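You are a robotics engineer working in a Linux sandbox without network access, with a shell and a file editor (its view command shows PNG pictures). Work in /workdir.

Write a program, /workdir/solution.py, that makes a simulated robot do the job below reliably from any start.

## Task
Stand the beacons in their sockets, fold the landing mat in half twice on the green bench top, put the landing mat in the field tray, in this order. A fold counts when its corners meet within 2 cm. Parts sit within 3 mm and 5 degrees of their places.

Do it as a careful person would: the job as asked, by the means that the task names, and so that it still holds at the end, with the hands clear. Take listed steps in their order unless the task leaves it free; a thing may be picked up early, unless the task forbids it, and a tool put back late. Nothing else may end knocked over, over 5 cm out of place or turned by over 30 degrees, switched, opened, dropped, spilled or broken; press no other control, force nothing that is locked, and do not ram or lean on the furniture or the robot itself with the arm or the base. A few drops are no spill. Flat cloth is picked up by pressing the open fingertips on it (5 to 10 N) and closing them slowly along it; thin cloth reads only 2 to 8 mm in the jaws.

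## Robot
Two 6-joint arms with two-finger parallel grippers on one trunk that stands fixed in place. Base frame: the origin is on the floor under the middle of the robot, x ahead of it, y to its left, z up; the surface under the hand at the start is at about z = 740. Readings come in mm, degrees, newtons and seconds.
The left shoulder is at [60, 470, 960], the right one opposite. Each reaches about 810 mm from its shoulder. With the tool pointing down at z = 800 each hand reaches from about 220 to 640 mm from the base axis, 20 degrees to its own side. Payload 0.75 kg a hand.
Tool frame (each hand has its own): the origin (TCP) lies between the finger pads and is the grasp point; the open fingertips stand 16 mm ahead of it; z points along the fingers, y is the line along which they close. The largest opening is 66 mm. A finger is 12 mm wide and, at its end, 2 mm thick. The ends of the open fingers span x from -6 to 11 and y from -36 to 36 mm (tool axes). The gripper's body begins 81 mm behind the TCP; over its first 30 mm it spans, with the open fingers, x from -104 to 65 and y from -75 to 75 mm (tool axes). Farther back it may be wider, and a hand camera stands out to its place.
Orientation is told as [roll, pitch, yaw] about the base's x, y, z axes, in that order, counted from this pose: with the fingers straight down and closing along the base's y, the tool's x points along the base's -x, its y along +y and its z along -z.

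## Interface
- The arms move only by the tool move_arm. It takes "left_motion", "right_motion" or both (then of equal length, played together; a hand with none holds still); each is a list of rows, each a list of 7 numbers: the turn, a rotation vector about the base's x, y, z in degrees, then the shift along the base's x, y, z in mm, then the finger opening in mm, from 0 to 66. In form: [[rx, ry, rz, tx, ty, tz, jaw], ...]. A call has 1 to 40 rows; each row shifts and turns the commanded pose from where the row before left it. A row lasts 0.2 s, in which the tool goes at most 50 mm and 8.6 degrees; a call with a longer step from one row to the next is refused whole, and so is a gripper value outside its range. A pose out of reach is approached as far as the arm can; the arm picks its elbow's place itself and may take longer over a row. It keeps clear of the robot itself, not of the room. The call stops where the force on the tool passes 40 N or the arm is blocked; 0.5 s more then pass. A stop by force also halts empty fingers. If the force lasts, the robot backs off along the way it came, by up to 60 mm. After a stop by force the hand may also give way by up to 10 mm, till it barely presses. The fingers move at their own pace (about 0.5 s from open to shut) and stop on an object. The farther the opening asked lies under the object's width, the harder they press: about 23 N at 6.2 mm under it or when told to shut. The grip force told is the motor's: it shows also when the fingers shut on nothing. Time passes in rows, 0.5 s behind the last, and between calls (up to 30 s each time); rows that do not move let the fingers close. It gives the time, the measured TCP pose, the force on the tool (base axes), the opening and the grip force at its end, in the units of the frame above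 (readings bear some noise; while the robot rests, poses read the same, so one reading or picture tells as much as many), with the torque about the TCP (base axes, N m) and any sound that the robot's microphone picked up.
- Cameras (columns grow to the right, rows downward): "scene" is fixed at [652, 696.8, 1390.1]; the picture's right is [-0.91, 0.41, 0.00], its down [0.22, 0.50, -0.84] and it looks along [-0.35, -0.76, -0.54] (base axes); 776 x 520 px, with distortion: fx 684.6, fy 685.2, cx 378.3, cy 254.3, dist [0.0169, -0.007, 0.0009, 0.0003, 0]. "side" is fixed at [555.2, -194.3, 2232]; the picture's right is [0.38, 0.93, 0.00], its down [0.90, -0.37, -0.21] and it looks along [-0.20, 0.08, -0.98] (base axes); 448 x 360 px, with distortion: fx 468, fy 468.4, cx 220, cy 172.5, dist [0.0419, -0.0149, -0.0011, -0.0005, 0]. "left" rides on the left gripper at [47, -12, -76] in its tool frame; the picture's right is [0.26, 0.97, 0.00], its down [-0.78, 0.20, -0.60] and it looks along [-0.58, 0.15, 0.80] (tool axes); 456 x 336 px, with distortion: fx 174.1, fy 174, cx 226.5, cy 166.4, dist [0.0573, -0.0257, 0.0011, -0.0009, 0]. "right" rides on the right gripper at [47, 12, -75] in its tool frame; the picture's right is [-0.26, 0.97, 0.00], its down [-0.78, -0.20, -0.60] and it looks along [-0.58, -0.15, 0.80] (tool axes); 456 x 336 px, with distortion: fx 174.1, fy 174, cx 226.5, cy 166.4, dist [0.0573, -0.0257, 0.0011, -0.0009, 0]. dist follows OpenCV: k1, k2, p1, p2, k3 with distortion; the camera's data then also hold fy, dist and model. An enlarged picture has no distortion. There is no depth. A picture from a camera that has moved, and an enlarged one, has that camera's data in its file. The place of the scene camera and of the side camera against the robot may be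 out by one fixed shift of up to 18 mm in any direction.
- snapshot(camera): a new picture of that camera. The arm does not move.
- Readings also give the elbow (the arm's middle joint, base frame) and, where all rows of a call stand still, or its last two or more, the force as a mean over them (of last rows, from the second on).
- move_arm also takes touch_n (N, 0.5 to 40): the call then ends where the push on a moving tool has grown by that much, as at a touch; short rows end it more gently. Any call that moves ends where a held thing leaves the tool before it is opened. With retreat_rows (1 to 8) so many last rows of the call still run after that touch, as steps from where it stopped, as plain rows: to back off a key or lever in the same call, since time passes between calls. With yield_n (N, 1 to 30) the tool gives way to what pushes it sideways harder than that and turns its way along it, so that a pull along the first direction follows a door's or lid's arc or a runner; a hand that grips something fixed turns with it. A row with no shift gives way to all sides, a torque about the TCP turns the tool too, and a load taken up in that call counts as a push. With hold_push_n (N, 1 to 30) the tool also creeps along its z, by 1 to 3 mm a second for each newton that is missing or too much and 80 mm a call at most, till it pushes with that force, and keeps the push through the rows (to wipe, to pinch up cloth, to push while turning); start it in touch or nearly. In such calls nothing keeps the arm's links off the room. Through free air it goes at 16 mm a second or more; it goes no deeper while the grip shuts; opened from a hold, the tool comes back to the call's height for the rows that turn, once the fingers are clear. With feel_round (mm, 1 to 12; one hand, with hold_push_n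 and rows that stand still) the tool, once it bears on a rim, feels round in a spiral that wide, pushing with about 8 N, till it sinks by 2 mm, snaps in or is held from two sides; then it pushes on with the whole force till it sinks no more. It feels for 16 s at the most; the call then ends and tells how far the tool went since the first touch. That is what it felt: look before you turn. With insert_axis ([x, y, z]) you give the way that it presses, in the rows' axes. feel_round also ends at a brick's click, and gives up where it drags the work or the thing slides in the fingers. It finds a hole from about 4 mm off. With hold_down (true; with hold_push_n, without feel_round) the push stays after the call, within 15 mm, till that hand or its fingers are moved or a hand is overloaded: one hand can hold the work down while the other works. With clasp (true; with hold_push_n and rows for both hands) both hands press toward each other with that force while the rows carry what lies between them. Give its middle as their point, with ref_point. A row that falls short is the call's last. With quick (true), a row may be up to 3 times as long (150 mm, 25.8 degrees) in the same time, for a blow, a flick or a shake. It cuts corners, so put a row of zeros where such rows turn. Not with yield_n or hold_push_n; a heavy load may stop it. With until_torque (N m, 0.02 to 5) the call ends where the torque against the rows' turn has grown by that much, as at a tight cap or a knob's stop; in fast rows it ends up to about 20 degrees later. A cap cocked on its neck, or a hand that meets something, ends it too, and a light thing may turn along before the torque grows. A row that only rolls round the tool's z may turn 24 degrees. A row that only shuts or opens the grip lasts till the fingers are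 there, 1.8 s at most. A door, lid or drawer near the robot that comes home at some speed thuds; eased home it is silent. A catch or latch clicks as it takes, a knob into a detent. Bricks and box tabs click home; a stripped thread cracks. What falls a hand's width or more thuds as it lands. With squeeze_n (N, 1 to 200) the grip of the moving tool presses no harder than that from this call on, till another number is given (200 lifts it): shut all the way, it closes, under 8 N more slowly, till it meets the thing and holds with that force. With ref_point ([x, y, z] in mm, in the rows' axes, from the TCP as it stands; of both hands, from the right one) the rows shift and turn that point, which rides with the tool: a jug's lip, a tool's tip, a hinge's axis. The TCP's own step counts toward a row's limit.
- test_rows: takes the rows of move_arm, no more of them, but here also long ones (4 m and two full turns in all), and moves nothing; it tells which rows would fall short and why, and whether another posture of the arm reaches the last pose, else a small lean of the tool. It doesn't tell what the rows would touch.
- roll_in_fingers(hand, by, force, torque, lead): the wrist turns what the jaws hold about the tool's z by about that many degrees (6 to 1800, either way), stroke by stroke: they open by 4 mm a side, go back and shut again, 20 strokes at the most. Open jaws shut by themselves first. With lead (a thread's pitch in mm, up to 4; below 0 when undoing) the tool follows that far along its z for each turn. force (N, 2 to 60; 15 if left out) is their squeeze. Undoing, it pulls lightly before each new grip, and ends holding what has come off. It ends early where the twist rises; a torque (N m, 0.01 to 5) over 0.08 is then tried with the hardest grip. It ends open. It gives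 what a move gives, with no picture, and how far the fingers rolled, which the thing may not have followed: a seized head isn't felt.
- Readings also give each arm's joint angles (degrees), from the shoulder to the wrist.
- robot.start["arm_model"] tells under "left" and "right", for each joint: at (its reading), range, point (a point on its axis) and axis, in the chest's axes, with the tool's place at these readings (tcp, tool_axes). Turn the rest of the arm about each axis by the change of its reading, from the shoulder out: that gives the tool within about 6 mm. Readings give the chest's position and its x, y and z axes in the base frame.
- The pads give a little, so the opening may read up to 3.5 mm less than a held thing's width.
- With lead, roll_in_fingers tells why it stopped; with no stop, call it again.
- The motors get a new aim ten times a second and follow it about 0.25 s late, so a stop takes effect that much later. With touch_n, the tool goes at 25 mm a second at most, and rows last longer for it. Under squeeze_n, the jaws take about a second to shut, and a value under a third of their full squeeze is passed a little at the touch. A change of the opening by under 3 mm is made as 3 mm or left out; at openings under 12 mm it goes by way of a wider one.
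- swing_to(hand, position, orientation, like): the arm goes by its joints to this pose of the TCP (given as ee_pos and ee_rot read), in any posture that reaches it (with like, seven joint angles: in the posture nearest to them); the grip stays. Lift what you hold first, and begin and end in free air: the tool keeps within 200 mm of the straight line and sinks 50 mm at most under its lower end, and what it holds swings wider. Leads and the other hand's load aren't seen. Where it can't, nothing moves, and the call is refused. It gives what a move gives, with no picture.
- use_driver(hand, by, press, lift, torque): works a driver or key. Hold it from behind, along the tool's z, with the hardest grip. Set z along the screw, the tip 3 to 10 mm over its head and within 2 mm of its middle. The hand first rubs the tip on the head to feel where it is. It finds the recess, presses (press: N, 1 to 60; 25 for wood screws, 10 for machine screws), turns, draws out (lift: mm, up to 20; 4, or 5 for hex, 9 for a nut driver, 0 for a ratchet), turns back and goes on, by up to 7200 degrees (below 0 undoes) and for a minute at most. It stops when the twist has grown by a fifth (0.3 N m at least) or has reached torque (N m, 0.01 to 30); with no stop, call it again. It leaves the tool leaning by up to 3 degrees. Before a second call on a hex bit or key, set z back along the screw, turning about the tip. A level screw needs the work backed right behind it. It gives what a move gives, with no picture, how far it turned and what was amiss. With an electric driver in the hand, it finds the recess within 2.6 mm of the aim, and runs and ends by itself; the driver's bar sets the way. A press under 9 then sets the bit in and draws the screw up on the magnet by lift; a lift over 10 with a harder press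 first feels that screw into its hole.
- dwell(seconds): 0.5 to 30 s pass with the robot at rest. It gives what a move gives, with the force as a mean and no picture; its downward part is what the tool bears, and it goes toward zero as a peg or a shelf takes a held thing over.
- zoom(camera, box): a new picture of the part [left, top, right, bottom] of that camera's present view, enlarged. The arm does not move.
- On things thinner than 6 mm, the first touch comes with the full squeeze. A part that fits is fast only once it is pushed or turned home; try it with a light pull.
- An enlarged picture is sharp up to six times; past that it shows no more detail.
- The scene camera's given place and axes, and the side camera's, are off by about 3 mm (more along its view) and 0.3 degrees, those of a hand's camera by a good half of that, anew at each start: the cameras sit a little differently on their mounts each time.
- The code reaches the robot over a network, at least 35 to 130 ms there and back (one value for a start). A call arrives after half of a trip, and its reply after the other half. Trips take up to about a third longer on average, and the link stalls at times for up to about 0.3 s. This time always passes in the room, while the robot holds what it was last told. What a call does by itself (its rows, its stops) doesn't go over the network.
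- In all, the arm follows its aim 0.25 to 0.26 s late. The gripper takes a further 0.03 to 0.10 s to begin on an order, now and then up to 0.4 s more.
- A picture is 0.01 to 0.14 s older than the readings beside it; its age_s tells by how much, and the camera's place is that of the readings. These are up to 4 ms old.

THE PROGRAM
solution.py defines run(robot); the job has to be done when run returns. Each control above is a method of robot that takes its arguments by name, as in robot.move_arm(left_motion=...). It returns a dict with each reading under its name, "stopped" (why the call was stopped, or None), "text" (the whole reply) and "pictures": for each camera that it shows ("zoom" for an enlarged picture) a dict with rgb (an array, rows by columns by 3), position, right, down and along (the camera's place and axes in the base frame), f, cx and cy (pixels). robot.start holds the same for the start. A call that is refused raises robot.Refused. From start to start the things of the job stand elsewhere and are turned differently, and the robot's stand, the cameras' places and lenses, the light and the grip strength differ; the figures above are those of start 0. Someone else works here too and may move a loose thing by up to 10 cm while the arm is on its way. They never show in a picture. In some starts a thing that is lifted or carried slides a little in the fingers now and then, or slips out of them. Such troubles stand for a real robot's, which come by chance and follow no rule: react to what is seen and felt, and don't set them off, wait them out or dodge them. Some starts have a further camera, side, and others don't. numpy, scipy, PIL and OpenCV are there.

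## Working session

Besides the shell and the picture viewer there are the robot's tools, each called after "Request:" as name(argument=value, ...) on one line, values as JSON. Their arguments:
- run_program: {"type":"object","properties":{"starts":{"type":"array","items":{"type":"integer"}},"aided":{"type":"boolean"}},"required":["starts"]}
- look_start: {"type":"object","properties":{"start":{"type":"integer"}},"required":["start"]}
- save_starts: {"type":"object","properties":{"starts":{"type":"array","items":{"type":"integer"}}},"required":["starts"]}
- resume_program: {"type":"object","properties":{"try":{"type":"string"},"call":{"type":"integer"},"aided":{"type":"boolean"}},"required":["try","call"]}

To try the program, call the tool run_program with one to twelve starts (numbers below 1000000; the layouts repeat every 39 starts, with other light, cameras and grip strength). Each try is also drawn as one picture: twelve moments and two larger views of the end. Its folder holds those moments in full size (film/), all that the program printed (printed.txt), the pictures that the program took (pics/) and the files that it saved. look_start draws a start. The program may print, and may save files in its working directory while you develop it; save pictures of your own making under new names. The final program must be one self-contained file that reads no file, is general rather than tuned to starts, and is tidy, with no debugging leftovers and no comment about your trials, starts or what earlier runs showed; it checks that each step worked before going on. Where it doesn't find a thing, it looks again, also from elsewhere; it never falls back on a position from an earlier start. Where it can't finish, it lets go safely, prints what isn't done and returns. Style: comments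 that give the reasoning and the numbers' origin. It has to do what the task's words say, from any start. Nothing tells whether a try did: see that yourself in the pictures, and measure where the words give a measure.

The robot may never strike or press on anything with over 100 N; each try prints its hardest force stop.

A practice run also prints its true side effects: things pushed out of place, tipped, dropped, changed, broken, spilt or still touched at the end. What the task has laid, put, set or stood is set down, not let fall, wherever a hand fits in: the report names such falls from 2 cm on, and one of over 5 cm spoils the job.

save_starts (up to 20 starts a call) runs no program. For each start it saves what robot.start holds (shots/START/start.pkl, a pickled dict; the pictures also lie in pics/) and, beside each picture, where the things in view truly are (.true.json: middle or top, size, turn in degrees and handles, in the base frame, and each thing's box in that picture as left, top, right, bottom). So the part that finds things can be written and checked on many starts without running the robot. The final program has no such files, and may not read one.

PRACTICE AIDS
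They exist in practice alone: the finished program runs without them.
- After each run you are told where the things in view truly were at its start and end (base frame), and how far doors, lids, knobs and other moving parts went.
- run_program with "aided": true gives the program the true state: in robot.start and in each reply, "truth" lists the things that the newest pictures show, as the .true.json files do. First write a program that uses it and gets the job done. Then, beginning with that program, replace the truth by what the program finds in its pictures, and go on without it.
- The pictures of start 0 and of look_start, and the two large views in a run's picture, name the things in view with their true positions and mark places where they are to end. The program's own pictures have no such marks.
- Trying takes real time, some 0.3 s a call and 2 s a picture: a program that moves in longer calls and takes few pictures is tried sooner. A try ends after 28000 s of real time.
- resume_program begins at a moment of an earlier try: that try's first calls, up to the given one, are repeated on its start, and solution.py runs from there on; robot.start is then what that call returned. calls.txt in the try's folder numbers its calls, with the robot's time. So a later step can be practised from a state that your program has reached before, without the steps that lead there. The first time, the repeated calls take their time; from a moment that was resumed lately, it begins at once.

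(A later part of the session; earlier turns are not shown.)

View /workdir/view/a.png

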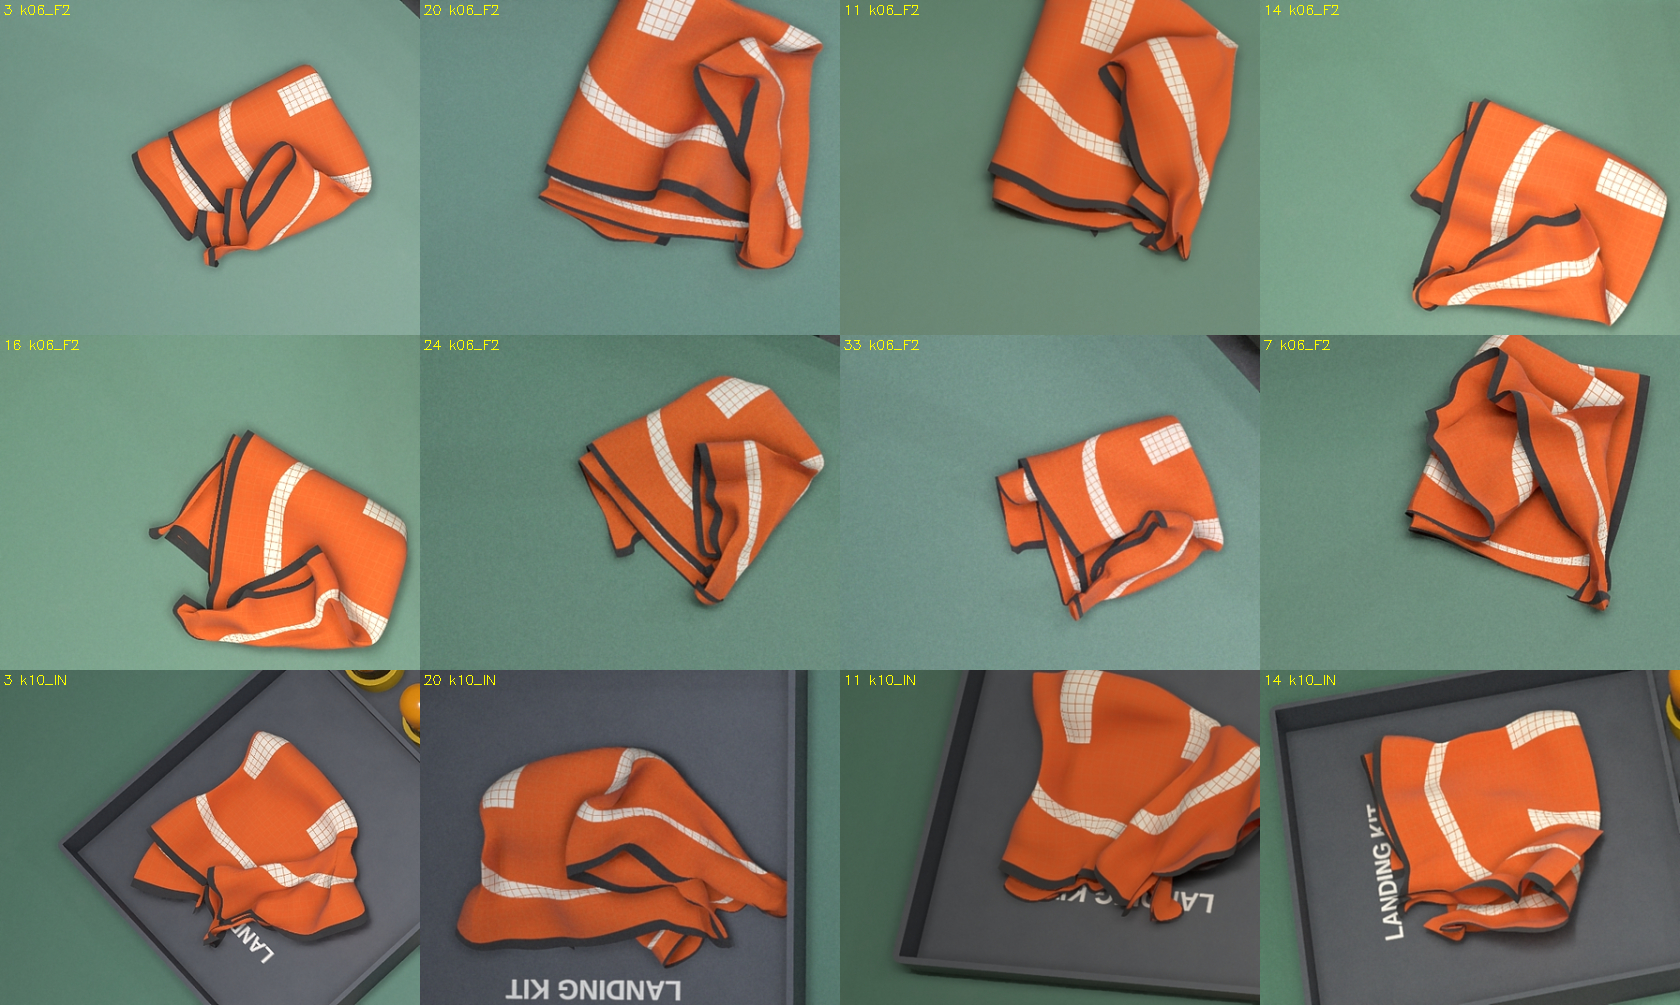

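```bash
cd /workdir && for s in 1 17 6 20 11 16 19 33; do echo "== $s"; grep -hE "^(VAR|FOLD1|F2=|G[0-9]=|G |IN=|GAVE|  DOWN|  SHUT)" runs/027_start$s/log.txt | sed 's/, /,/g' | cut -c1-130; done; python3 dev/kv.py 4 420 0 $(for s in 1 17 6 20 11 16 19 33; do ls runs/027_start$s/k*_G0.pkl runs/027_start$s/k*_G1.pkl; done)
```

```text
== 1
VAR ('d','v') 0 30.0
FOLD1 err [11,4,2] [-2,5,10] open 0.44
F2= [[11,-2,3],[-9,-4,0],[-4,15,10],[1,-9,3]] at [447,9] spread 26 flat 25 open 0.19
G d tip [437,27] hull [452,33] edge [437,27] lean 5
  DOWN [[38,6,3],[16,6,0],[19,25,0],[26,1,2]] tips [425,-3,0] spread 27
  SHUT 6.0 [[24,16,13],[16,14,0],[-1,20,1],[20,10,2]] tips [421,-8,0] spread 28
G0= [[9,0,10],[0,0,0],[-14,7,6],[6,-6,2]] at [438,13] spread 25 flat 24 open 0.18
G v tip [449,21] hull [463,27] edge [447,9] lean -15
  DOWN [[7,-6,2],[-2,-6,0],[-16,2,4],[4,-12,2]] tips [440,19,0] spread 24
  SHUT 2.4 [[-1,-3,0],[-4,-8,0],[-19,6,5],[-8,-7,2]] tips [440,19,0] spread 21
G1= [[10,1,3],[3,-5,0],[-14,8,8],[0,-4,4]] at [431,18] spread 25 flat 25 open 0.17
IN= [[13,-5,5],[-4,7,5],[-13,4,15],[3,-6,8]] at [443,-392] spread 29 flat 27 open 0.16
== 17
VAR ('x','y') 0 30.0
FOLD1 err [-1,2,8] [-3,1,10] open 0.43
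F2= [[1,-5,18],[0,-10,9],[7,18,23],[-9,-2,11]] at [421,19] spread 32 flat 29 open 0.19
G x tip [424,43] hull [423,50] edge [427,35] lean 0
  DOWN [[16,-16,15],[13,-20,5],[18,10,6],[4,-14,6]] tips [409,28,0] spread 30
  SHUT 1.8 [[27,-13,14],[23,-16,6],[0,4,11],[6,-14,18]] tips [406,23,0] spread 32
G0= [[11,-5,14],[6,-8,5],[-11,16,7],[-6,-2,18]] at [425,20] spread 31 flat 30 open 0.18
G y tip [410,42] hull [423,52] edge [408,47] lean 0
  DOWN [[19,-10,10],[16,-11,0],[-3,12,4],[6,-9,13]] tips [418,23,0] spread 32
  SHUT 1.8 [[0,8,6],[13,-1,0],[0,-7,11],[-4,-9,16]] tips [418,19,1] spread 25
G1= [[-1,7,9],[6,-1,1],[-1,-1,12],[-4,-6,17]] at [419,24] spread 20 flat 13 open 0.17
IN= [[5,9,16],[6,-1,9],[-8,1,22],[-4,-8,24]] at [447,-389] spread 21 flat 19 open 0.16
== 6
VAR ('d','v') 0 38.0
FOLD1 err [-2,5,15] [-6,-5,5] open 0.42
F2= [[-4,10,17],[-13,-1,0],[18,-1,6],[0,-9,6]] at [412,9] spread 32 flat 31 open 0.17
G d tip [429,10] hull [431,22] edge [429,10] lean 5
  DOWN [[3,33,12],[-8,25,0],[23,22,0],[7,15,2]] tips [410,-18,0] spread 31
  SHUT 1.9 [[-17,8,20],[0,28,0],[4,-1,1],[-4,0,3]] tips [408,-23,0] spread 33
G0= [[-15,-3,16],[1,20,0],[9,-10,1],[4,-8,5]] at [404,-6] spread 31 flat 30 open 0.15
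G v tip [411,19] hull [428,26] edge [413,6] lean -25
  DOWN [[-24,-14,18],[-11,8,0],[-2,-20,1],[-7,-18,4]] tips [415,4,0] spread 31
  SHUT 1.6 [[-29,-14,17],[-2,0,0],[-6,-18,2],[-8,-15,5]] tips [413,6,-1] spread 35
G1= [[-16,-4,17],[6,15,0],[6,-8,2],[4,-4,5]] at [399,-3] spread 33 flat 28 open 0.15
IN= [[-12,1,22],[0,19,4],[5,-11,6],[7,-9,6]] at [438,-434] spread 30 flat 29 open 0.13
== 20
VAR ('xo','yo') 0 38.0
FOLD1 err [-6,-7,7] [4,7,4] open 0.45
F2= [[17,-2,11],[-18,-17,9],[6,11,0],[-5,9,11]] at [449,12] spread 38 flat 38 open 0.18
G xo tip [471,13] hull [475,25] edge [475,9] lean 15
  DOWN [[31,5,1],[-7,-12,0],[21,18,0],[9,14,2]] tips [440,3,0] spread 42
  SHUT 1.9 [[5,6,1],[5,-11,0],[2,14,5],[2,12,2]] tips [436,0,0] spread 25
G0= [[11,1,1],[-9,-17,1],[1,9,5],[-2,7,9]] at [447,9] spread 28 flat 28 open 0.16
G yo tip [464,12] hull [478,17] edge [462,18] lean 20
  DOWN [[7,33,2],[-23,16,1],[-12,41,6],[-12,39,8]] tips [464,-26,0] spread 35
  SHUT 1.9 [[-6,13,1],[-23,15,0],[-2,25,4],[-9,31,10]] tips [463,-28,0] spread 24
G1= [[8,-8,1],[-13,-10,0],[6,5,2],[-1,13,7]] at [451,0] spread 26 flat 25 open 0.14
IN= [[-2,-6,5],[-3,-2,4],[8,1,8],[-3,7,11]] at [452,-476] spread 14 flat 13 open 0.13
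== 11
VAR ('d','v') 8 30.0
FOLD1 err [3,-2,4] [1,5,5] open 0.46
F2= [[2,2,12],[-10,-6,0],[10,1,9],[-3,2,8]] at [469,6] spread 23 flat 22 open 0.19
G d tip [476,9] hull [480,15] edge [476,9] lean 15
  DOWN [[20,25,1],[7,17,0],[28,26,1],[17,26,0]] tips [454,-21,0] spread 22
  SHUT 2.1 [[-1,17,0],[0,12,0],[6,12,0],[-3,4,2]] tips [453,-24,0] spread 13
G0= [[-6,7,1],[-1,1,0],[10,2,0],[-4,-9,5]] at [453,-7] spread 19 flat 18 open 0.16
G v tip [489,-27] hull [506,-9] edge [486,-23] lean 5
  DOWN [[-1,-66,1],[3,-72,0],[14,-71,0],[0,-82,5]] tips [450,65,0] spread 19
  SHUT 0.0 [[-5,-61,1],[-1,-67,0],[10,-66,0],[-4,-77,5]] tips [453,61,-7] spread 19
G1= [[-5,7,1],[-1,0,0],[10,1,0],[-4,-9,6]] at [454,-7] spread 19 flat 18 open 0.16
IN= [[-6,-3,10],[-7,5,8],[12,7,4],[1,-10,8]] at [432,-414] spread 21 flat 20 open 0.15
== 16
VAR ('xo','yo') 8 30.0
FOLD1 err [-7,-3,1] [5,9,6] open 0.4
F2= [[25,7,0],[-31,-7,0],[-5,-7,1],[11,6,0]] at [440,6] spread 57 flat 57 open 0.19
G xo tip [462,13] hull [464,16] edge [465,0] lean 15
  DOWN [[32,15,0],[-26,3,0],[0,3,1],[15,15,0]] tips [438,-6,0] spread 59
  SHUT 1.9 [[10,18,0],[-8,4,0],[-4,0,1],[-4,13,1]] tips [434,-9,0] spread 23
G0= [[20,9,0],[-10,-5,0],[-9,-9,5],[-1,5,0]] at [438,4] spread 33 flat 33 open 0.18
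G yo tip [457,9] hull [464,13] edge [448,13] lean 20
  DOWN [[23,27,0],[-17,16,0],[-17,14,4],[-9,24,0]] tips [450,-21,0] spread 42
  SHUT 1.9 [[-2,18,3],[-15,6,0],[-12,10,8],[-10,1,1]] tips [451,-25,0] spread 19
G1= [[6,15,0],[-5,-1,0],[2,2,3],[-4,-15,2]] at [437,-12] spread 32 flat 32 open 0.16
IN= [[4,19,4],[-5,-3,4],[5,-1,9],[-5,-16,5]] at [445,-410] spread 35 flat 35 open 0.16
== 19
VAR ('d','v') 8 38.0
FOLD1 err [-2,0,11] [4,-1,10] open 0.42
F2= [[16,11,9],[-19,-19,0],[10,-4,2],[-6,11,0]] at [447,-3] spread 47 flat 46 open 0.17
G d tip [468,12] hull [474,20] edge [468,12] lean 15
  DOWN [[25,30,6],[-16,2,0],[14,16,0],[3,32,0]] tips [445,-24,0] spread 50
  SHUT 2.1 [[-1,23,6],[-6,11,0],[0,1,1],[-1,22,2]] tips [442,-28,0] spread 23
G0= [[4,9,4],[-8,-4,0],[1,-14,4],[3,10,0]] at [444,-6] spread 25 flat 24 open 0.16
G v tip [486,-25] hull [504,-4] edge [485,-18] lean 10
  DOWN [[-2,-61,4],[-15,-74,0],[-7,-84,4],[-3,-60,0]] tips [451,64,0] spread 25
  SHUT 24.7 [[-1,-62,4],[-14,-75,0],[-6,-85,4],[-2,-61,0]] tips [449,66,-21] spread 25
G1= [[5,9,4],[-8,-4,0],[0,-14,4],[4,10,0]] at [444,-6] spread 25 flat 24 open 0.16
IN= [[3,10,9],[-4,4,4],[5,-20,7],[-3,7,4]] at [440,-429] spread 30 flat 30 open 0.14
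== 33
VAR ('xo','yo') 8 38.0
FOLD1 err [7,-2,17] [5,1,11] open 0.43
F2= [[31,13,14],[-16,-27,0],[-7,10,0],[-7,5,1]] at [406,0] spread 63 flat 61 open 0.18
G xo tip [445,7] hull [459,25] edge [462,10] lean 10
  DOWN [[23,12,0],[-26,-27,0],[-15,10,0],[-14,1,1]] tips [417,-2,0] spread 63
  SHUT 1.7 [[2,9,4],[-19,-24,0],[1,12,0],[-2,1,0]] tips [412,-5,0] spread 41
G0= [[10,9,6],[-15,-27,0],[2,12,0],[3,5,0]] at [409,0] spread 44 flat 44 open 0.16
G yo tip [449,-1] hull [460,18] edge [444,18] lean 15
  DOWN [[-19,22,9],[-49,-12,0],[-32,26,0],[-28,19,1]] tips [446,-17,0] spread 47
  SHUT 1.9 [[-30,2,13],[-50,6,0],[-33,42,0],[-31,38,2]] tips [447,-21,1] spread 42
G1= [[10,-8,14],[-15,-19,0],[2,16,0],[3,12,0]] at [409,5] spread 39 flat 39 open 0.16
IN= [[7,-14,8],[-17,-1,4],[6,10,4],[3,5,6]] at [439,-420] spread 28 flat 27 open 0.14
```

View /workdir/view/a.png

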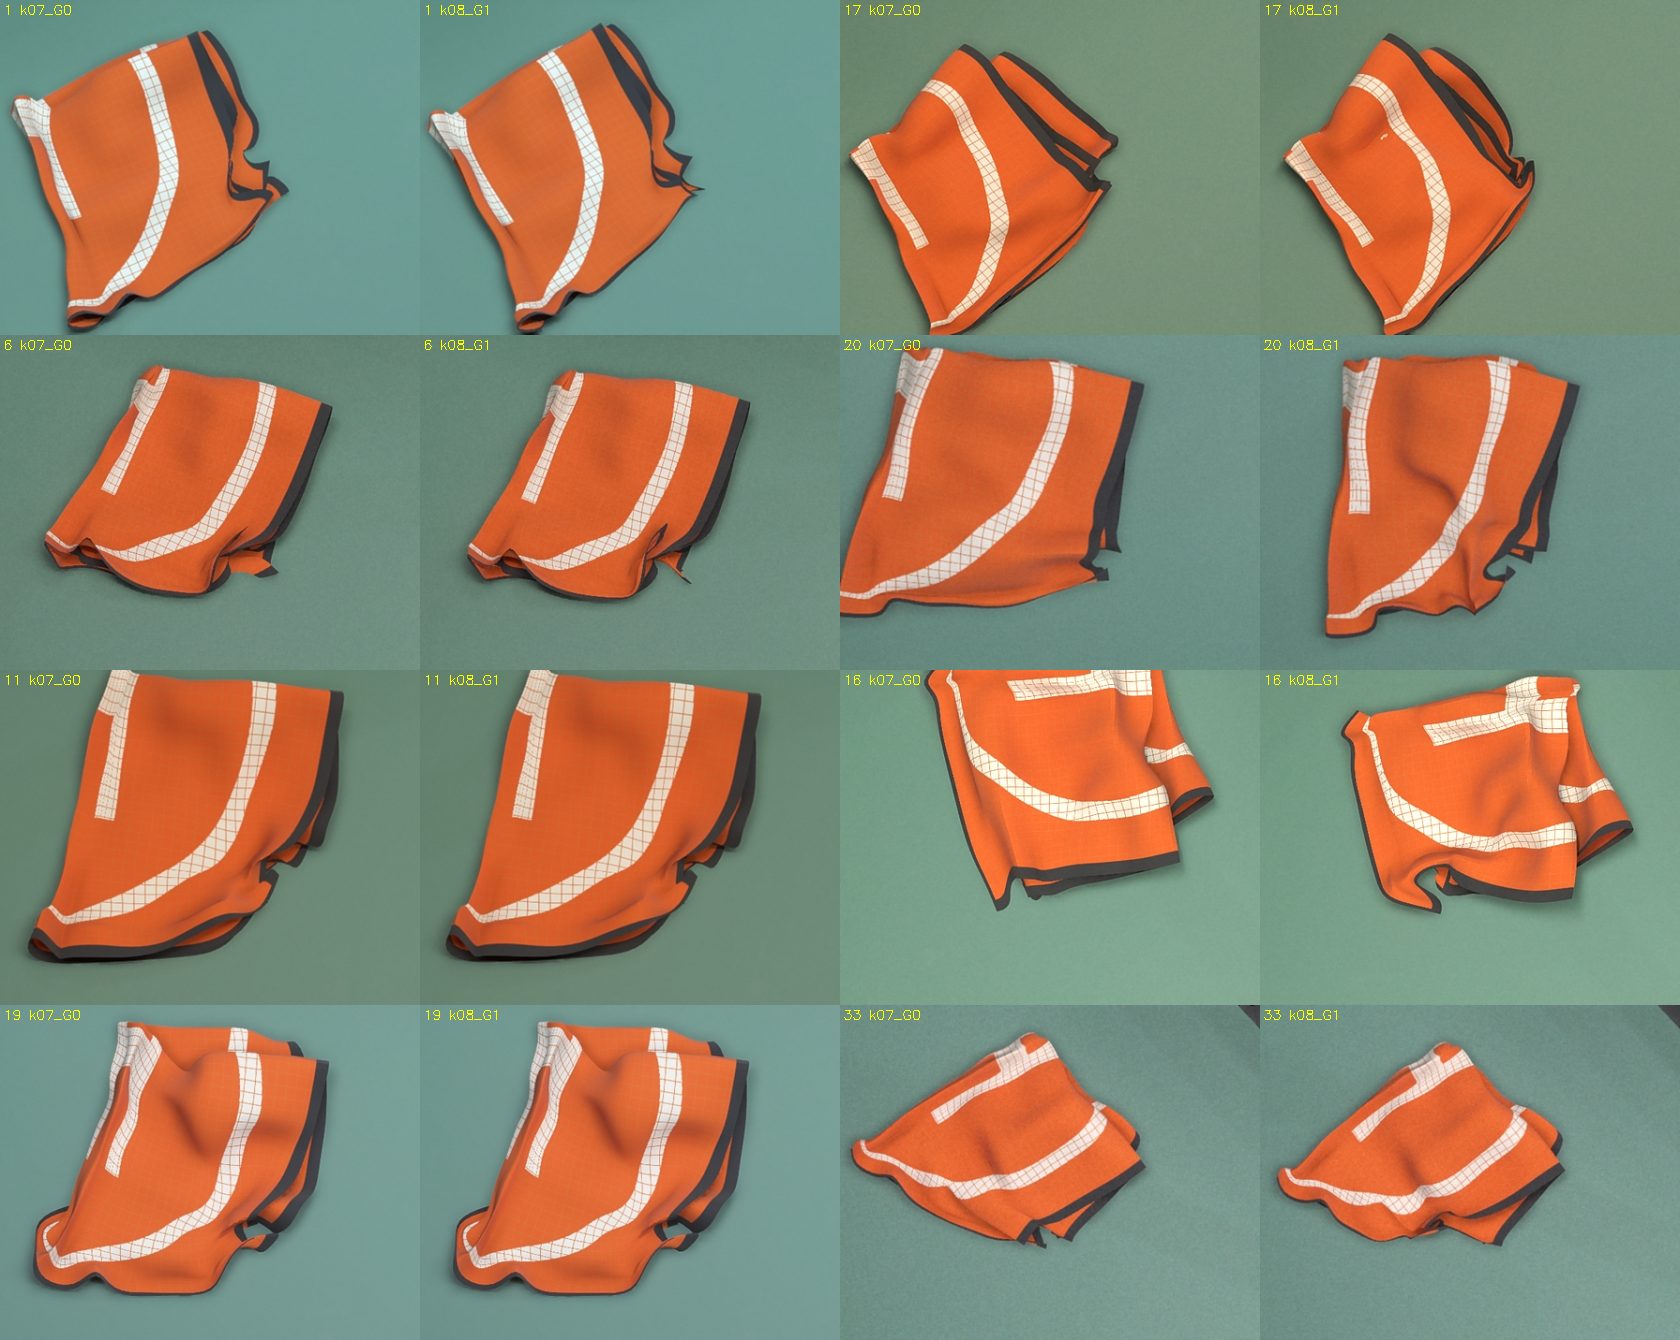

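```bash
cd /workdir && for r in 023 024; do for d in runs/${r}_start*; do echo "$(basename $d) $(grep -hE '^(VAR|FOLD1)' $d/log.txt | sed 's/, /,/g' | tr '\n' ' ' | cut -c1-170)"; done | sort -k3,4; done; grep -n "def release" -A32 dev/old_60_midlift.py; python3 dev/kv.py 4 420 0 $(for s in 1 3 7 11 17 6 20 14; do ls runs/024_start$s/k*_F1.pkl; done)
```

```text
023_start7 VAR fast axis fore FOLD1 err [0,-19,10] [-15,5,7] rel tips [[5,1,4],[-12,-18,0]] open 0.43 
023_start24 VAR fast back back FOLD1 err [0,-3,10] [-11,2,11] rel tips [[-28,17,1],[-3,-14,4]] open 0.44 
023_start2 VAR fast fore axis 
023_start14 VAR fast wide fore FOLD1 err [-7,-5,13] [-19,1,9] rel tips [[12,15,6],[4,-20,2]] open 0.44 
023_start1 VAR slow axis axis FOLD1 err [-5,-16,0] [11,-10,5] rel tips [[-6,-1,-4],[9,-32,-1]] open 0.42 
023_start11 VAR slow back fore FOLD1 err [0,-4,16] [-6,7,8] rel tips [[-29,16,6],[-4,-9,3]] open 0.46 
023_start19 VAR slow fore back FOLD1 err [0,-6,1] [-15,6,8] rel tips [[1,11,-10],[7,-11,3]] open 0.45 
023_start6 VAR slow wide axis FOLD1 err [76,-29,10] [-17,-2,2] rel tips [[12,16,3],[5,-22,-6]] open 0.37 
023_start16 VAR wiggle axis back FOLD1 err [2,-14,12] [17,8,22] rel tips [[7,4,6],[16,-18,15]] open 0.45 
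023_start3 VAR wiggle back axis FOLD1 err [8,-6,2] [-5,1,14] rel tips [[-26,14,-9],[-1,-6,11]] open 0.43 
023_start8 VAR wiggle fore fore 
023_start33 VAR wiggle wide back FOLD1 err [-29,-11,1] [-28,-1,3] rel tips [[-14,14,0],[-8,-21,-6]] open 0.39 
024_start17 VAR back -1 0.5 62 FOLD1 err [4,-2,9] [3,5,4] rel tips [[-24,12,0],[-8,-9,-5]] open 0.45 
024_start19 VAR back -1 0.5 42 FOLD1 err [11,1,2] [7,4,10] rel tips [[-10,9,-8],[-24,-14,1]] open 0.45 
024_start20 VAR back -1 0.72 50 FOLD1 err [8,-4,11] [8,9,14] rel tips [[-21,9,2],[-22,-10,5]] open 0.46 
024_start14 VAR back 1 0.72 50 FOLD1 err [18,-3,-4] [-6,6,12] rel tips [[-9,13,-6],[-23,-10,3]] open 0.45 
024_start33 VAR back 1 0.5 42 FOLD1 err [4,8,7] [-2,4,5] rel tips [[-19,13,1],[-33,-16,-4]] open 0.43 
024_start6 VAR back 1 0.5 62 FOLD1 err [1,-12,2] [4,1,13] rel tips [[-18,10,-9],[-17,-17,5]] open 0.42 
024_start1 VAR fore -1 0.5 62 FOLD1 err [22,-6,5] [10,-1,7] rel tips [[27,10,-3],[10,-13,-1]] open 0.47 
024_start16 VAR fore -1 0.5 42 FOLD1 err [10,-6,-1] [0,2,7] rel tips [[14,14,-10],[3,-15,-3]] open 0.46 
024_start7 VAR fore -1 0.72 50 FOLD1 err [21,-7,3] [14,2,12] rel tips [[28,16,-7],[22,-21,4]] open 0.47 
024_start11 VAR fore 1 0.72 50 FOLD1 err [3,4,1] [3,4,8] rel tips [[-3,15,-8],[30,-15,-1]] open 0.46 
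024_start24 VAR fore 1 0.5 42 FOLD1 err [9,3,10] [19,3,10] rel tips [[8,15,2],[32,-17,1]] open 0.48 
024_start3 VAR fore 1 0.5 62 FOLD1 err [16,-7,0] [6,2,9] rel tips [[15,11,-10],[9,-10,-1]] open 0.46 
```

View /workdir/view/a.png

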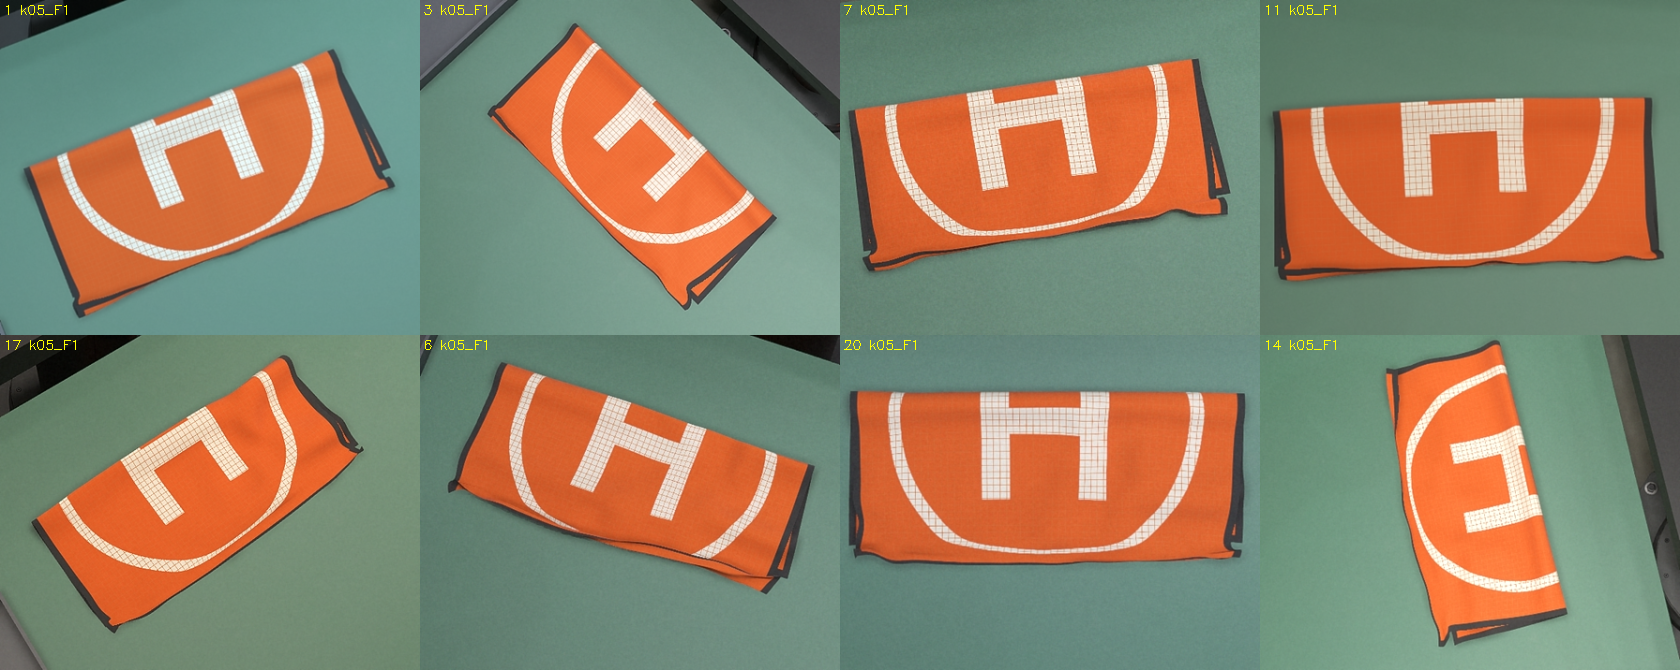

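```bash
cd /workdir && for s in 3 20 11 14 16 24; do echo "== $s"; grep -hE "^(IN=|JIG=|  JDOWN|  JPUSHED|  corner \[)" runs/028_start$s/log.txt | sed 's/, /,/g' | cut -c1-130; done; grep -nE "force|[0-9]{3} N" runs/028_start3/log.txt | cut -c1-250 | head; cat runs/028_start3/printed.txt | head
```

```text
== 3
IN= [[7,-14,6],[8,37,18],[-2,23,10],[-14,-46,4]] at [498,-464] spread 86 flat 85 open 0.17
  JDOWN [[44,19,6],[45,68,18],[35,55,10],[23,-13,4]] tips [462,-497,9] spread 85
  JPUSHED [[8,-65,8],[20,2,29],[21,15,14],[-10,-81,35]] tips [527,-350,11] spread 103
  corner [544,-327]
JIG= [[27,18,9],[-5,16,32],[-75,6,43],[52,-39,43]] at [309,-505] spread 134 flat 134 open 0.1
== 20
IN= [[-45,21,6],[-4,35,16],[24,20,9],[26,-75,4]] at [453,-438] spread 119 flat 119 open 0.15
  JDOWN [[-12,57,6],[28,70,16],[56,55,10],[60,-38,4]] tips [420,-475,14] spread 119
  JPUSHED [[-38,21,6],[-36,22,16],[22,22,15],[-26,-84,4]] tips [533,-401,5] spread 117
  corner [552,-381]
JIG= [[-24,28,5],[-21,28,18],[40,23,12],[6,-80,4]] at [515,-407] spread 112 flat 112 open 0.12
== 11
IN= [[-1,-24,7],[1,35,22],[9,16,18],[-10,-28,4]] at [505,-459] spread 66 flat 64 open 0.17
  JDOWN [[39,23,7],[41,82,21],[49,64,14],[30,20,4]] tips [466,-505,13] spread 65
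  JPUSHED [[22,5,14],[2,21,4],[13,25,6],[23,8,4]] tips [530,-345,7] spread 27
  corner [549,-325]
JIG= [[10,-6,16],[-15,2,4],[-1,10,6],[7,-6,4]] at [544,-328] spread 29 flat 26 open 0.1
== 14
IN= [[12,-17,5],[-28,41,19],[13,6,17],[4,-30,4]] at [473,-473] spread 78 flat 77 open 0.18
  JDOWN [[57,30,5],[17,87,19],[58,53,18],[49,17,4]] tips [428,-520,12] spread 78
  JPUSHED [[20,10,4],[-24,22,13],[20,15,9],[20,-1,5]] tips [521,-396,6] spread 51
  corner [540,-377]
JIG= [[13,1,4],[-37,10,16],[13,3,9],[12,-13,4]] at [530,-384] spread 56 flat 55 open 0.1
== 16
IN= [[5,2,4],[13,17,19],[7,11,5],[-24,-29,4]] at [475,-404] spread 61 flat 59 open 0.13
  JDOWN [[44,46,4],[54,62,19],[47,59,4],[16,15,4]] tips [433,-450,15] spread 62
  JPUSHED [[20,21,4],[12,27,14],[20,26,5],[1,-5,4]] tips [523,-350,7] spread 36
  corner [541,-330]
JIG= [[5,5,4],[1,12,14],[9,5,8],[-14,-21,4]] at [535,-335] spread 37 flat 35 open 0.11
== 24
IN= [[2,-13,7],[6,13,6],[1,24,6],[-9,-25,4]] at [491,-456] spread 50 flat 50 open 0.14
  JDOWN [[49,32,8],[52,60,8],[47,70,6],[39,20,4]] tips [445,-502,11] spread 51
  JPUSHED [[23,-1,7],[14,1,22],[19,5,13],[22,9,5]] tips [525,-347,6] spread 20
  corner [544,-327]
JIG= [[5,-4,7],[-7,-1,23],[0,2,12],[2,2,5]] at [543,-343] spread 20 flat 12 open 0.08
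440:  TEXT 21 rows: right joints allow a turn about the tool's z of: [130.0, -220.0] / stops so far: 1, the hardest at 159 N / stopped in row 2 (right hand): the force on the tool passed its limit at 159 N (the readings are from after the stop); the 
441: 313 t=347 r [464.3,-495.3,766.6] [1.4,-0.3,-47.0] F[2,-1,12] o21.4 g14 hold_push_n stopped in row 2 (right hand): the force on the tool passed its limit at 159 N (the readings are from after th 
442:  TEXT 21 rows: right joints allow a turn about the tool's z of: [130.0, -220.0] / stops so far: 2, the hardest at 159 N / stopped in row 2 (right hand): the force on the tool passed its limit at 40 N (the readings are from after the stop); the c
443: 314 t=348 r [464.4,-496.3,768.1] [1.1,-0.4,-46.5] F[1,0,5] o18.7 g18 hold_push_n stopped in row 2 (right hand): the force on the tool passed its limit at 40 N (the readings are from after the 
450:  TEXT 13 rows: right joints allow a turn about the tool's z of: [130.0, -210.0] / stops so far: 3, the hardest at 159 N / stopped in row 6 (right hand): the force on the tool passed its limit at 91 N (the readings are from after the stop); the c
451: 319 t=358 r [463.4,-372.9,951.8] [3.9,-1.1,-30.4] F[7,3,1] o16.7 g17  stopped in row 6 (right hand): the force on the tool passed its limit at 91 N (the readings are from after the 
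452:  TEXT 10 rows: right joints allow a turn about the tool's z of: [210.0, -130.0] / stops so far: 3, the hardest at 159 N / stopped in row 10 (right hand): the held thing left the tool; the commanded pose is now the measured one
```

```bash
cd /workdir && for s in 11 19; do awk '/^F2 holds/{f=1} f' runs/027_start$s/log.txt | grep -v TEXT | sed '/^HANG2/q' | sed 's/, /,/g' | cut -c1-190; done
```

```text
F2 holds [[355,-57],[468,-54]] 34 gap 28 spare [16,15] stand 61 true mid [472,-56,4] [470,-57,0]
 166 t=160 l [341.5,56.6,884.6] [10.4,-34.0,0.1] F[-4,10,0] o10.5 g0 | r [467.6,-171.0,887.3] [1.7,3.0,2.7] F[-9,-6,-1] o10.3 g0   
 167 t=162 l [346.5,-57.7,831.1] [6.6,-34.7,-0.1] F[-4,17,1] o58.2 g0 | r [468.7,-55.9,835.2] [5.5,3.2,3.7] F[-11,-11,0] o58.0 g0 squeeze_n  
  fit d44 left [0.1,0.7,-0.4] [-2,2,-6] sd[0.4,0.5,0.7,1,2,1] 90/186
  fit d45 right [-0.5,-0.2,-0.1] [0,-2,-2] sd[0.5,1.0,0.4,2,2,1] 107/134
 170 t=163 l [344.2,-58.2,798.3] [7.3,-33.4,-1.0] F[-6,16,3] o58.2 g0 | r [468.9,-54.8,805.3] [5.7,3.0,3.6] F[2,2,3] o58.0 g0   
  fit d46 left [-0.4,-0.5,-0.1] [1,1,0] sd[0.4,0.5,0.9,2,1,1] 70/145
  fit d47 right [0.1,-0.1,0.1] [-1,0,-1] sd[0.6,1.2,0.4,2,2,1] 84/114
 173 t=164 l [345.0,-60.9,783.9] [5.3,-34.2,0.2] F[-2,5,3] o58.2 g0 | r [468.6,-56.6,780.3] [5.1,3.2,3.4] F[-7,-7,2] o58.0 g0   
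 174 t=164 l [346.3,-59.7,775.5] [5.0,-34.0,0.5] F[0,0,3] o58.2 g0 | r [468.0,-56.5,775.6] [4.5,3.1,3.3] F[-6,-7,2] o58.0 g0   
 175 t=165 l [345.7,-58.9,768.3] [4.9,-33.9,0.4] F[1,-5,3] o58.2 g0 | r [468.6,-55.5,769.0] [4.0,2.8,3.4] F[-12,-12,2] o58.0 g0   
 176 t=166 l [345.9,-57.5,761.1] [4.3,-33.8,0.7] F[0,-7,3] o58.4 g1 | r [469.6,-54.7,767.7] [3.3,3.0,3.8] F[-12,-11,2] o58.0 g0   
 177 t=169 l [348.3,-60.3,760.5] [3.1,-34.7,1.5] F[-4,10,12] o58.0 g0 | r [471.4,-53.0,757.6] [3.6,2.6,3.5] F[-6,-5,10] o58.2 g0 hold_push_n hold_down  
 178 t=170 l [349.5,-62.0,759.9] [2.0,-35.3,2.4] F[1,-9,12] o57.8 g0 | r [471.9,-52.6,757.2] [2.9,2.3,3.1] F[-12,-11,9] o58.2 g0 hold_push_n hold_down  
 179 t=171 l [349.1,-61.6,759.4] [1.0,-35.5,3.1] F[3,-12,11] o58.0 g0 | r [472.2,-52.0,756.9] [2.5,2.4,3.3] F[-11,-10,10] o58.2 g0 hold_push_n hold_down  
 180 t=172 l [349.0,-61.6,759.5] [0.8,-35.4,3.2] F[-1,-1,13] o57.8 g0 | r [472.0,-51.8,756.4] [2.0,2.0,3.5] F[-12,-11,10] o58.2 g1 hold_push_n hold_down  
 181 t=174 l [349.3,-62.1,759.1] [-0.1,-35.6,3.3] F[1,-10,11] o57.8 g0 | r [471.9,-51.5,756.1] [1.2,2.2,3.4] F[-12,-11,10] o58.2 g0 hold_push_n hold_down  
 182 t=175 l [348.9,-62.1,759.0] [-0.6,-35.8,3.2] F[2,-15,12] o58.0 g0 | r [471.8,-51.3,755.6] [0.6,1.9,3.2] F[-11,-11,11] o58.0 g0 hold_push_n hold_down  
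 183 t=176 l [348.9,-62.1,759.0] [-0.6,-35.8,3.1] F[0,-6,13] o58.0 g0 | r [471.7,-51.1,754.9] [-0.2,2.1,3.5] F[-12,-11,10] o58.2 g0 hold_push_n hold_down  
 184 t=177 l [348.9,-62.1,759.0] [-0.6,-35.8,3.1] F[0,-6,12] o58.0 g0 | r [472.2,-50.4,754.9] [-0.6,2.0,3.5] F[-13,-13,10] o57.8 g0 hold_push_n hold_down  
  LEVEL left z 6.0 off -5.1 [(1.5,22),(0.9,26),(0.8,18),(-0.1,10),(-0.7,-41),(-0.7,-39),(-0.7,-35)]
  LEVEL right z -1.1 off 3.5 [(2.9,12),(2.5,13),(2.0,14),(1.2,10),(0.6,14),(-0.2,1),(-0.6,-36)]
 185 t=181 l [350.7,-60.9,752.9] [-0.8,-35.6,3.6] F[-2,9,11] o2.1 g20 | r [472.1,-49.0,756.1] [-0.7,1.7,3.7] F[-3,-1,10] o2.1 g20 hold_push_n  
 186 t=182 l [348.4,-57.1,752.9] [0.6,-34.7,2.9] F[5,-15,1] o2.1 g20 | r [468.7,-52.7,756.2] [-1.7,2.7,3.6] F[12,11,3] o2.1 g20   
 187 t=183 l [347.9,-54.8,755.5] [1.1,-34.6,2.7] F[6,-16,-5] o2.1 g19 | r [466.6,-54.5,759.2] [-2.3,3.3,3.4] F[0,1,-4] o2.1 g20   
 188 t=184 l [350.5,-59.0,771.1] [0.1,-35.6,3.4] F[4,-13,-4] o2.1 g20 | r [471.6,-48.4,774.3] [-0.7,2.1,3.7] F[0,1,-4] o2.1 g20   
PINCH [('left',2.1,19.7,5,[360,-58,758]),('right',2.1,20.2,4,[471,-49,758])]
 189 t=186 l [355.4,-62.0,824.7] [-1.3,-34.4,1.0] F[8,-15,-4] o2.1 g19 | r [481.7,-55.0,826.9] [7.6,3.2,0.4] F[13,13,-1] o2.1 g20   
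 190 t=188 l [352.2,55.9,928.4] [-0.1,-34.0,-0.4] F[7,-11,-1] o2.1 g20 | r [482.3,50.0,938.0] [45.6,2.8,2.4] F[-6,-4,2] o2.1 g20   
 191 t=189 l [351.0,60.1,919.9] [-0.6,-34.0,0.5] F[6,-7,1] o2.1 g20 | r [480.9,50.6,915.5] [44.9,2.1,2.5] F[0,1,4] o2.1 g20   
 192 t=190 l [350.7,60.8,916.0] [-0.9,-34.3,0.7] F[5,-6,0] o2.1 g19 | r [479.6,49.4,906.1] [44.0,2.0,2.1] F[1,3,3] o2.1 g20   
  TRUE mat [[455,85,770],[450,45,757],[463,65,756],[453,74,764]] top 918.0 open 0.07
HANG2 [[456,84,30],[451,44,17],[464,64,16],[454,73,24]] tips [[360,61,163],[479,60,155]] far 15 open 0.07
F2 holds [[350,-65],[448,-58]] 38 gap 29 spare [7,25] stand 51 true mid [452,-62,10] [451,-62,0]
 159 t=162 l [336.9,50.8,881.9] [12.0,-37.4,1.2] F[-2,9,0] o9.4 g0 | r [446.0,-176.2,888.4] [2.4,4.0,4.8] F[-10,-7,-1] o9.4 g0   
 160 t=163 l [341.9,-66.8,830.5] [7.4,-38.7,0.9] F[-4,16,2] o57.7 g0 | r [451.7,-57.7,833.2] [5.3,4.8,5.5] F[-12,-12,0] o58.0 g0 squeeze_n  
  fit d42 left [-0.2,2.1,-0.2] [-2,2,-7] sd[0.2,0.6,0.7,3,1,1] 75/223
  fit d43 right [0.1,-0.1,-0.0] [1,0,1] sd[0.7,1.0,0.4,2,2,2] 117/161
 163 t=164 l [339.3,-68.4,801.6] [6.6,-37.7,1.0] F[0,1,3] o57.7 g0 | r [451.7,-57.2,806.5] [5.6,4.7,5.3] F[2,2,3] o58.0 g0   
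  fit d44 left_BAD [0.0,0.1,0.0] [0,1,-1] sd[0.2,0.6,1.0,3,1,1] 49/185
  fit d45 right [0.2,-0.1,0.1] [0,1,-1] sd[0.7,1.2,0.5,2,2,1] 86/129
 166 t=166 l [339.3,-67.7,781.3] [6.0,-38.0,1.2] F[1,-5,3] o57.7 g0 | r [449.3,-58.7,783.6] [5.4,5.0,5.2] F[2,2,3] o58.0 g0   
 167 t=166 l [339.0,-66.2,770.4] [5.9,-38.1,1.3] F[1,-7,1] o57.7 g0 | r [448.4,-61.5,771.5] [4.4,5.5,5.4] F[-8,-8,3] o58.0 g0   
 168 t=168 l [338.9,-66.3,767.9] [5.5,-38.0,1.3] F[1,-6,2] o57.7 g0 | r [449.9,-58.9,770.7] [3.7,5.0,5.6] F[-12,-12,2] o58.0 g0   
 169 t=168 l [339.9,-65.8,762.0] [4.4,-37.8,2.4] F[1,-6,2] o57.7 g0 | r [449.8,-58.8,769.4] [3.6,5.0,5.2] F[-3,-3,3] o58.0 g0   
 170 t=172 l [341.7,-68.2,760.9] [3.0,-38.7,3.6] F[-5,9,11] o57.5 g0 | r [452.2,-56.5,758.0] [3.9,4.4,4.8] F[-7,-8,12] o58.2 g1 hold_push_n hold_down  
 171 t=173 l [342.2,-69.3,760.8] [2.1,-38.6,4.1] F[-2,2,11] o57.5 g0 | r [452.3,-56.3,757.8] [3.5,4.2,5.1] F[-13,-12,12] o58.2 g0 hold_push_n hold_down  
 172 t=174 l [343.1,-70.9,759.9] [0.6,-39.5,4.8] F[2,-12,10] o57.2 g0 | r [452.4,-56.3,757.5] [2.9,4.3,4.8] F[-12,-12,10] o58.0 g0 hold_push_n hold_down  
 173 t=176 l [343.0,-70.9,759.9] [0.5,-39.6,4.7] F[1,-12,12] o57.5 g0 | r [452.4,-56.1,757.3] [2.1,4.4,4.8] F[-12,-11,9] o58.0 g0 hold_push_n hold_down  
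 174 t=177 l [342.7,-71.0,759.9] [0.1,-39.7,4.6] F[2,-13,11] o57.7 g0 | r [452.5,-55.8,756.9] [1.3,4.3,4.8] F[-12,-12,11] o58.0 g0 hold_push_n hold_down  
 175 t=178 l [342.6,-71.0,759.9] [0.1,-39.7,4.6] F[2,-12,11] o57.7 g0 | r [452.1,-55.5,756.6] [0.7,4.4,5.0] F[-12,-13,12] o58.0 g1 hold_push_n hold_down  
 176 t=179 l [342.6,-70.9,759.9] [0.1,-39.7,4.6] F[2,-11,12] o57.5 g0 | r [452.3,-55.1,756.7] [0.1,4.5,4.9] F[-9,-9,11] o57.7 g0 hold_push_n hold_down  
  LEVEL left z 7.6 off -5.8 [(1.6,10),(0.5,8),(0.3,-14),(-0.1,-50),(-0.1,-49),(-0.1,-51)]
  LEVEL right z 0.8 off 2.4 [(3.5,6),(3.0,7),(2.2,3),(1.4,6),(0.7,3),(0.1,-38)]
 177 t=184 l [345.4,-70.0,752.3] [-0.4,-39.8,5.4] F[0,2,12] o2.3 g18 | r [451.4,-51.8,756.0] [0.2,4.2,5.3] F[-3,-1,11] o2.1 g21 hold_push_n  
 178 t=185 l [343.1,-66.5,752.1] [0.6,-38.8,4.6] F[5,-14,1] o2.3 g18 | r [448.5,-55.4,756.1] [-0.7,5.1,5.2] F[11,11,2] o2.1 g21   
 179 t=186 l [342.7,-61.8,754.5] [2.5,-38.7,3.9] F[4,-16,-5] o2.3 g19 | r [446.7,-57.6,760.0] [-1.0,5.9,5.2] F[10,11,-4] o2.1 g21   
 180 t=187 l [345.3,-66.4,766.0] [1.2,-39.6,4.6] F[-1,2,-4] o2.3 g19 | r [450.5,-53.7,772.4] [-0.4,4.8,5.3] F[-2,0,-6] o2.1 g21   
 181 t=188 l [345.5,-70.5,771.7] [-0.5,-40.2,5.8] F[0,2,-3] o2.3 g19   
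PINCH [('left',2.3,18.6,6,[356,-70,759]),('right',2.1,21.1,2,[449,-54,757])]
 182 t=189 l [348.6,-76.1,828.2] [-2.1,-38.4,1.6] F[6,-14,-3] o2.3 g18 | r [459.9,-63.7,827.6] [-0.3,4.8,0.6] F[10,12,-2] o2.1 g21   
 183 t=192 l [349.4,55.4,927.3] [-1.3,-38.0,0.8] F[7,-9,0] o2.3 g18 | r [461.0,53.2,934.4] [41.0,1.5,0.5] F[-10,-7,0] o2.1 g21   
 184 t=192 l [346.8,61.6,916.7] [-0.9,-37.9,0.7] F[7,-8,0] o2.3 g18 | r [458.3,53.4,913.5] [40.6,3.4,3.4] F[-18,-12,-2] o2.1 g21   
 185 t=193 l [345.9,60.7,917.4] [-0.5,-38.4,0.1] F[4,-1,-1] o2.3 g18 | r [458.4,51.8,912.8] [40.5,4.1,3.7] F[-19,-12,-1] o2.1 g20   
  TRUE mat [[458,67,784],[428,16,780],[453,35,770],[444,50,781]] top 924.0 open 0.08
HANG2 [[454,72,44],[425,21,40],[450,40,30],[441,55,41]] tips [[356,61,165],[457,62,161]] far 20 open 0.08
```

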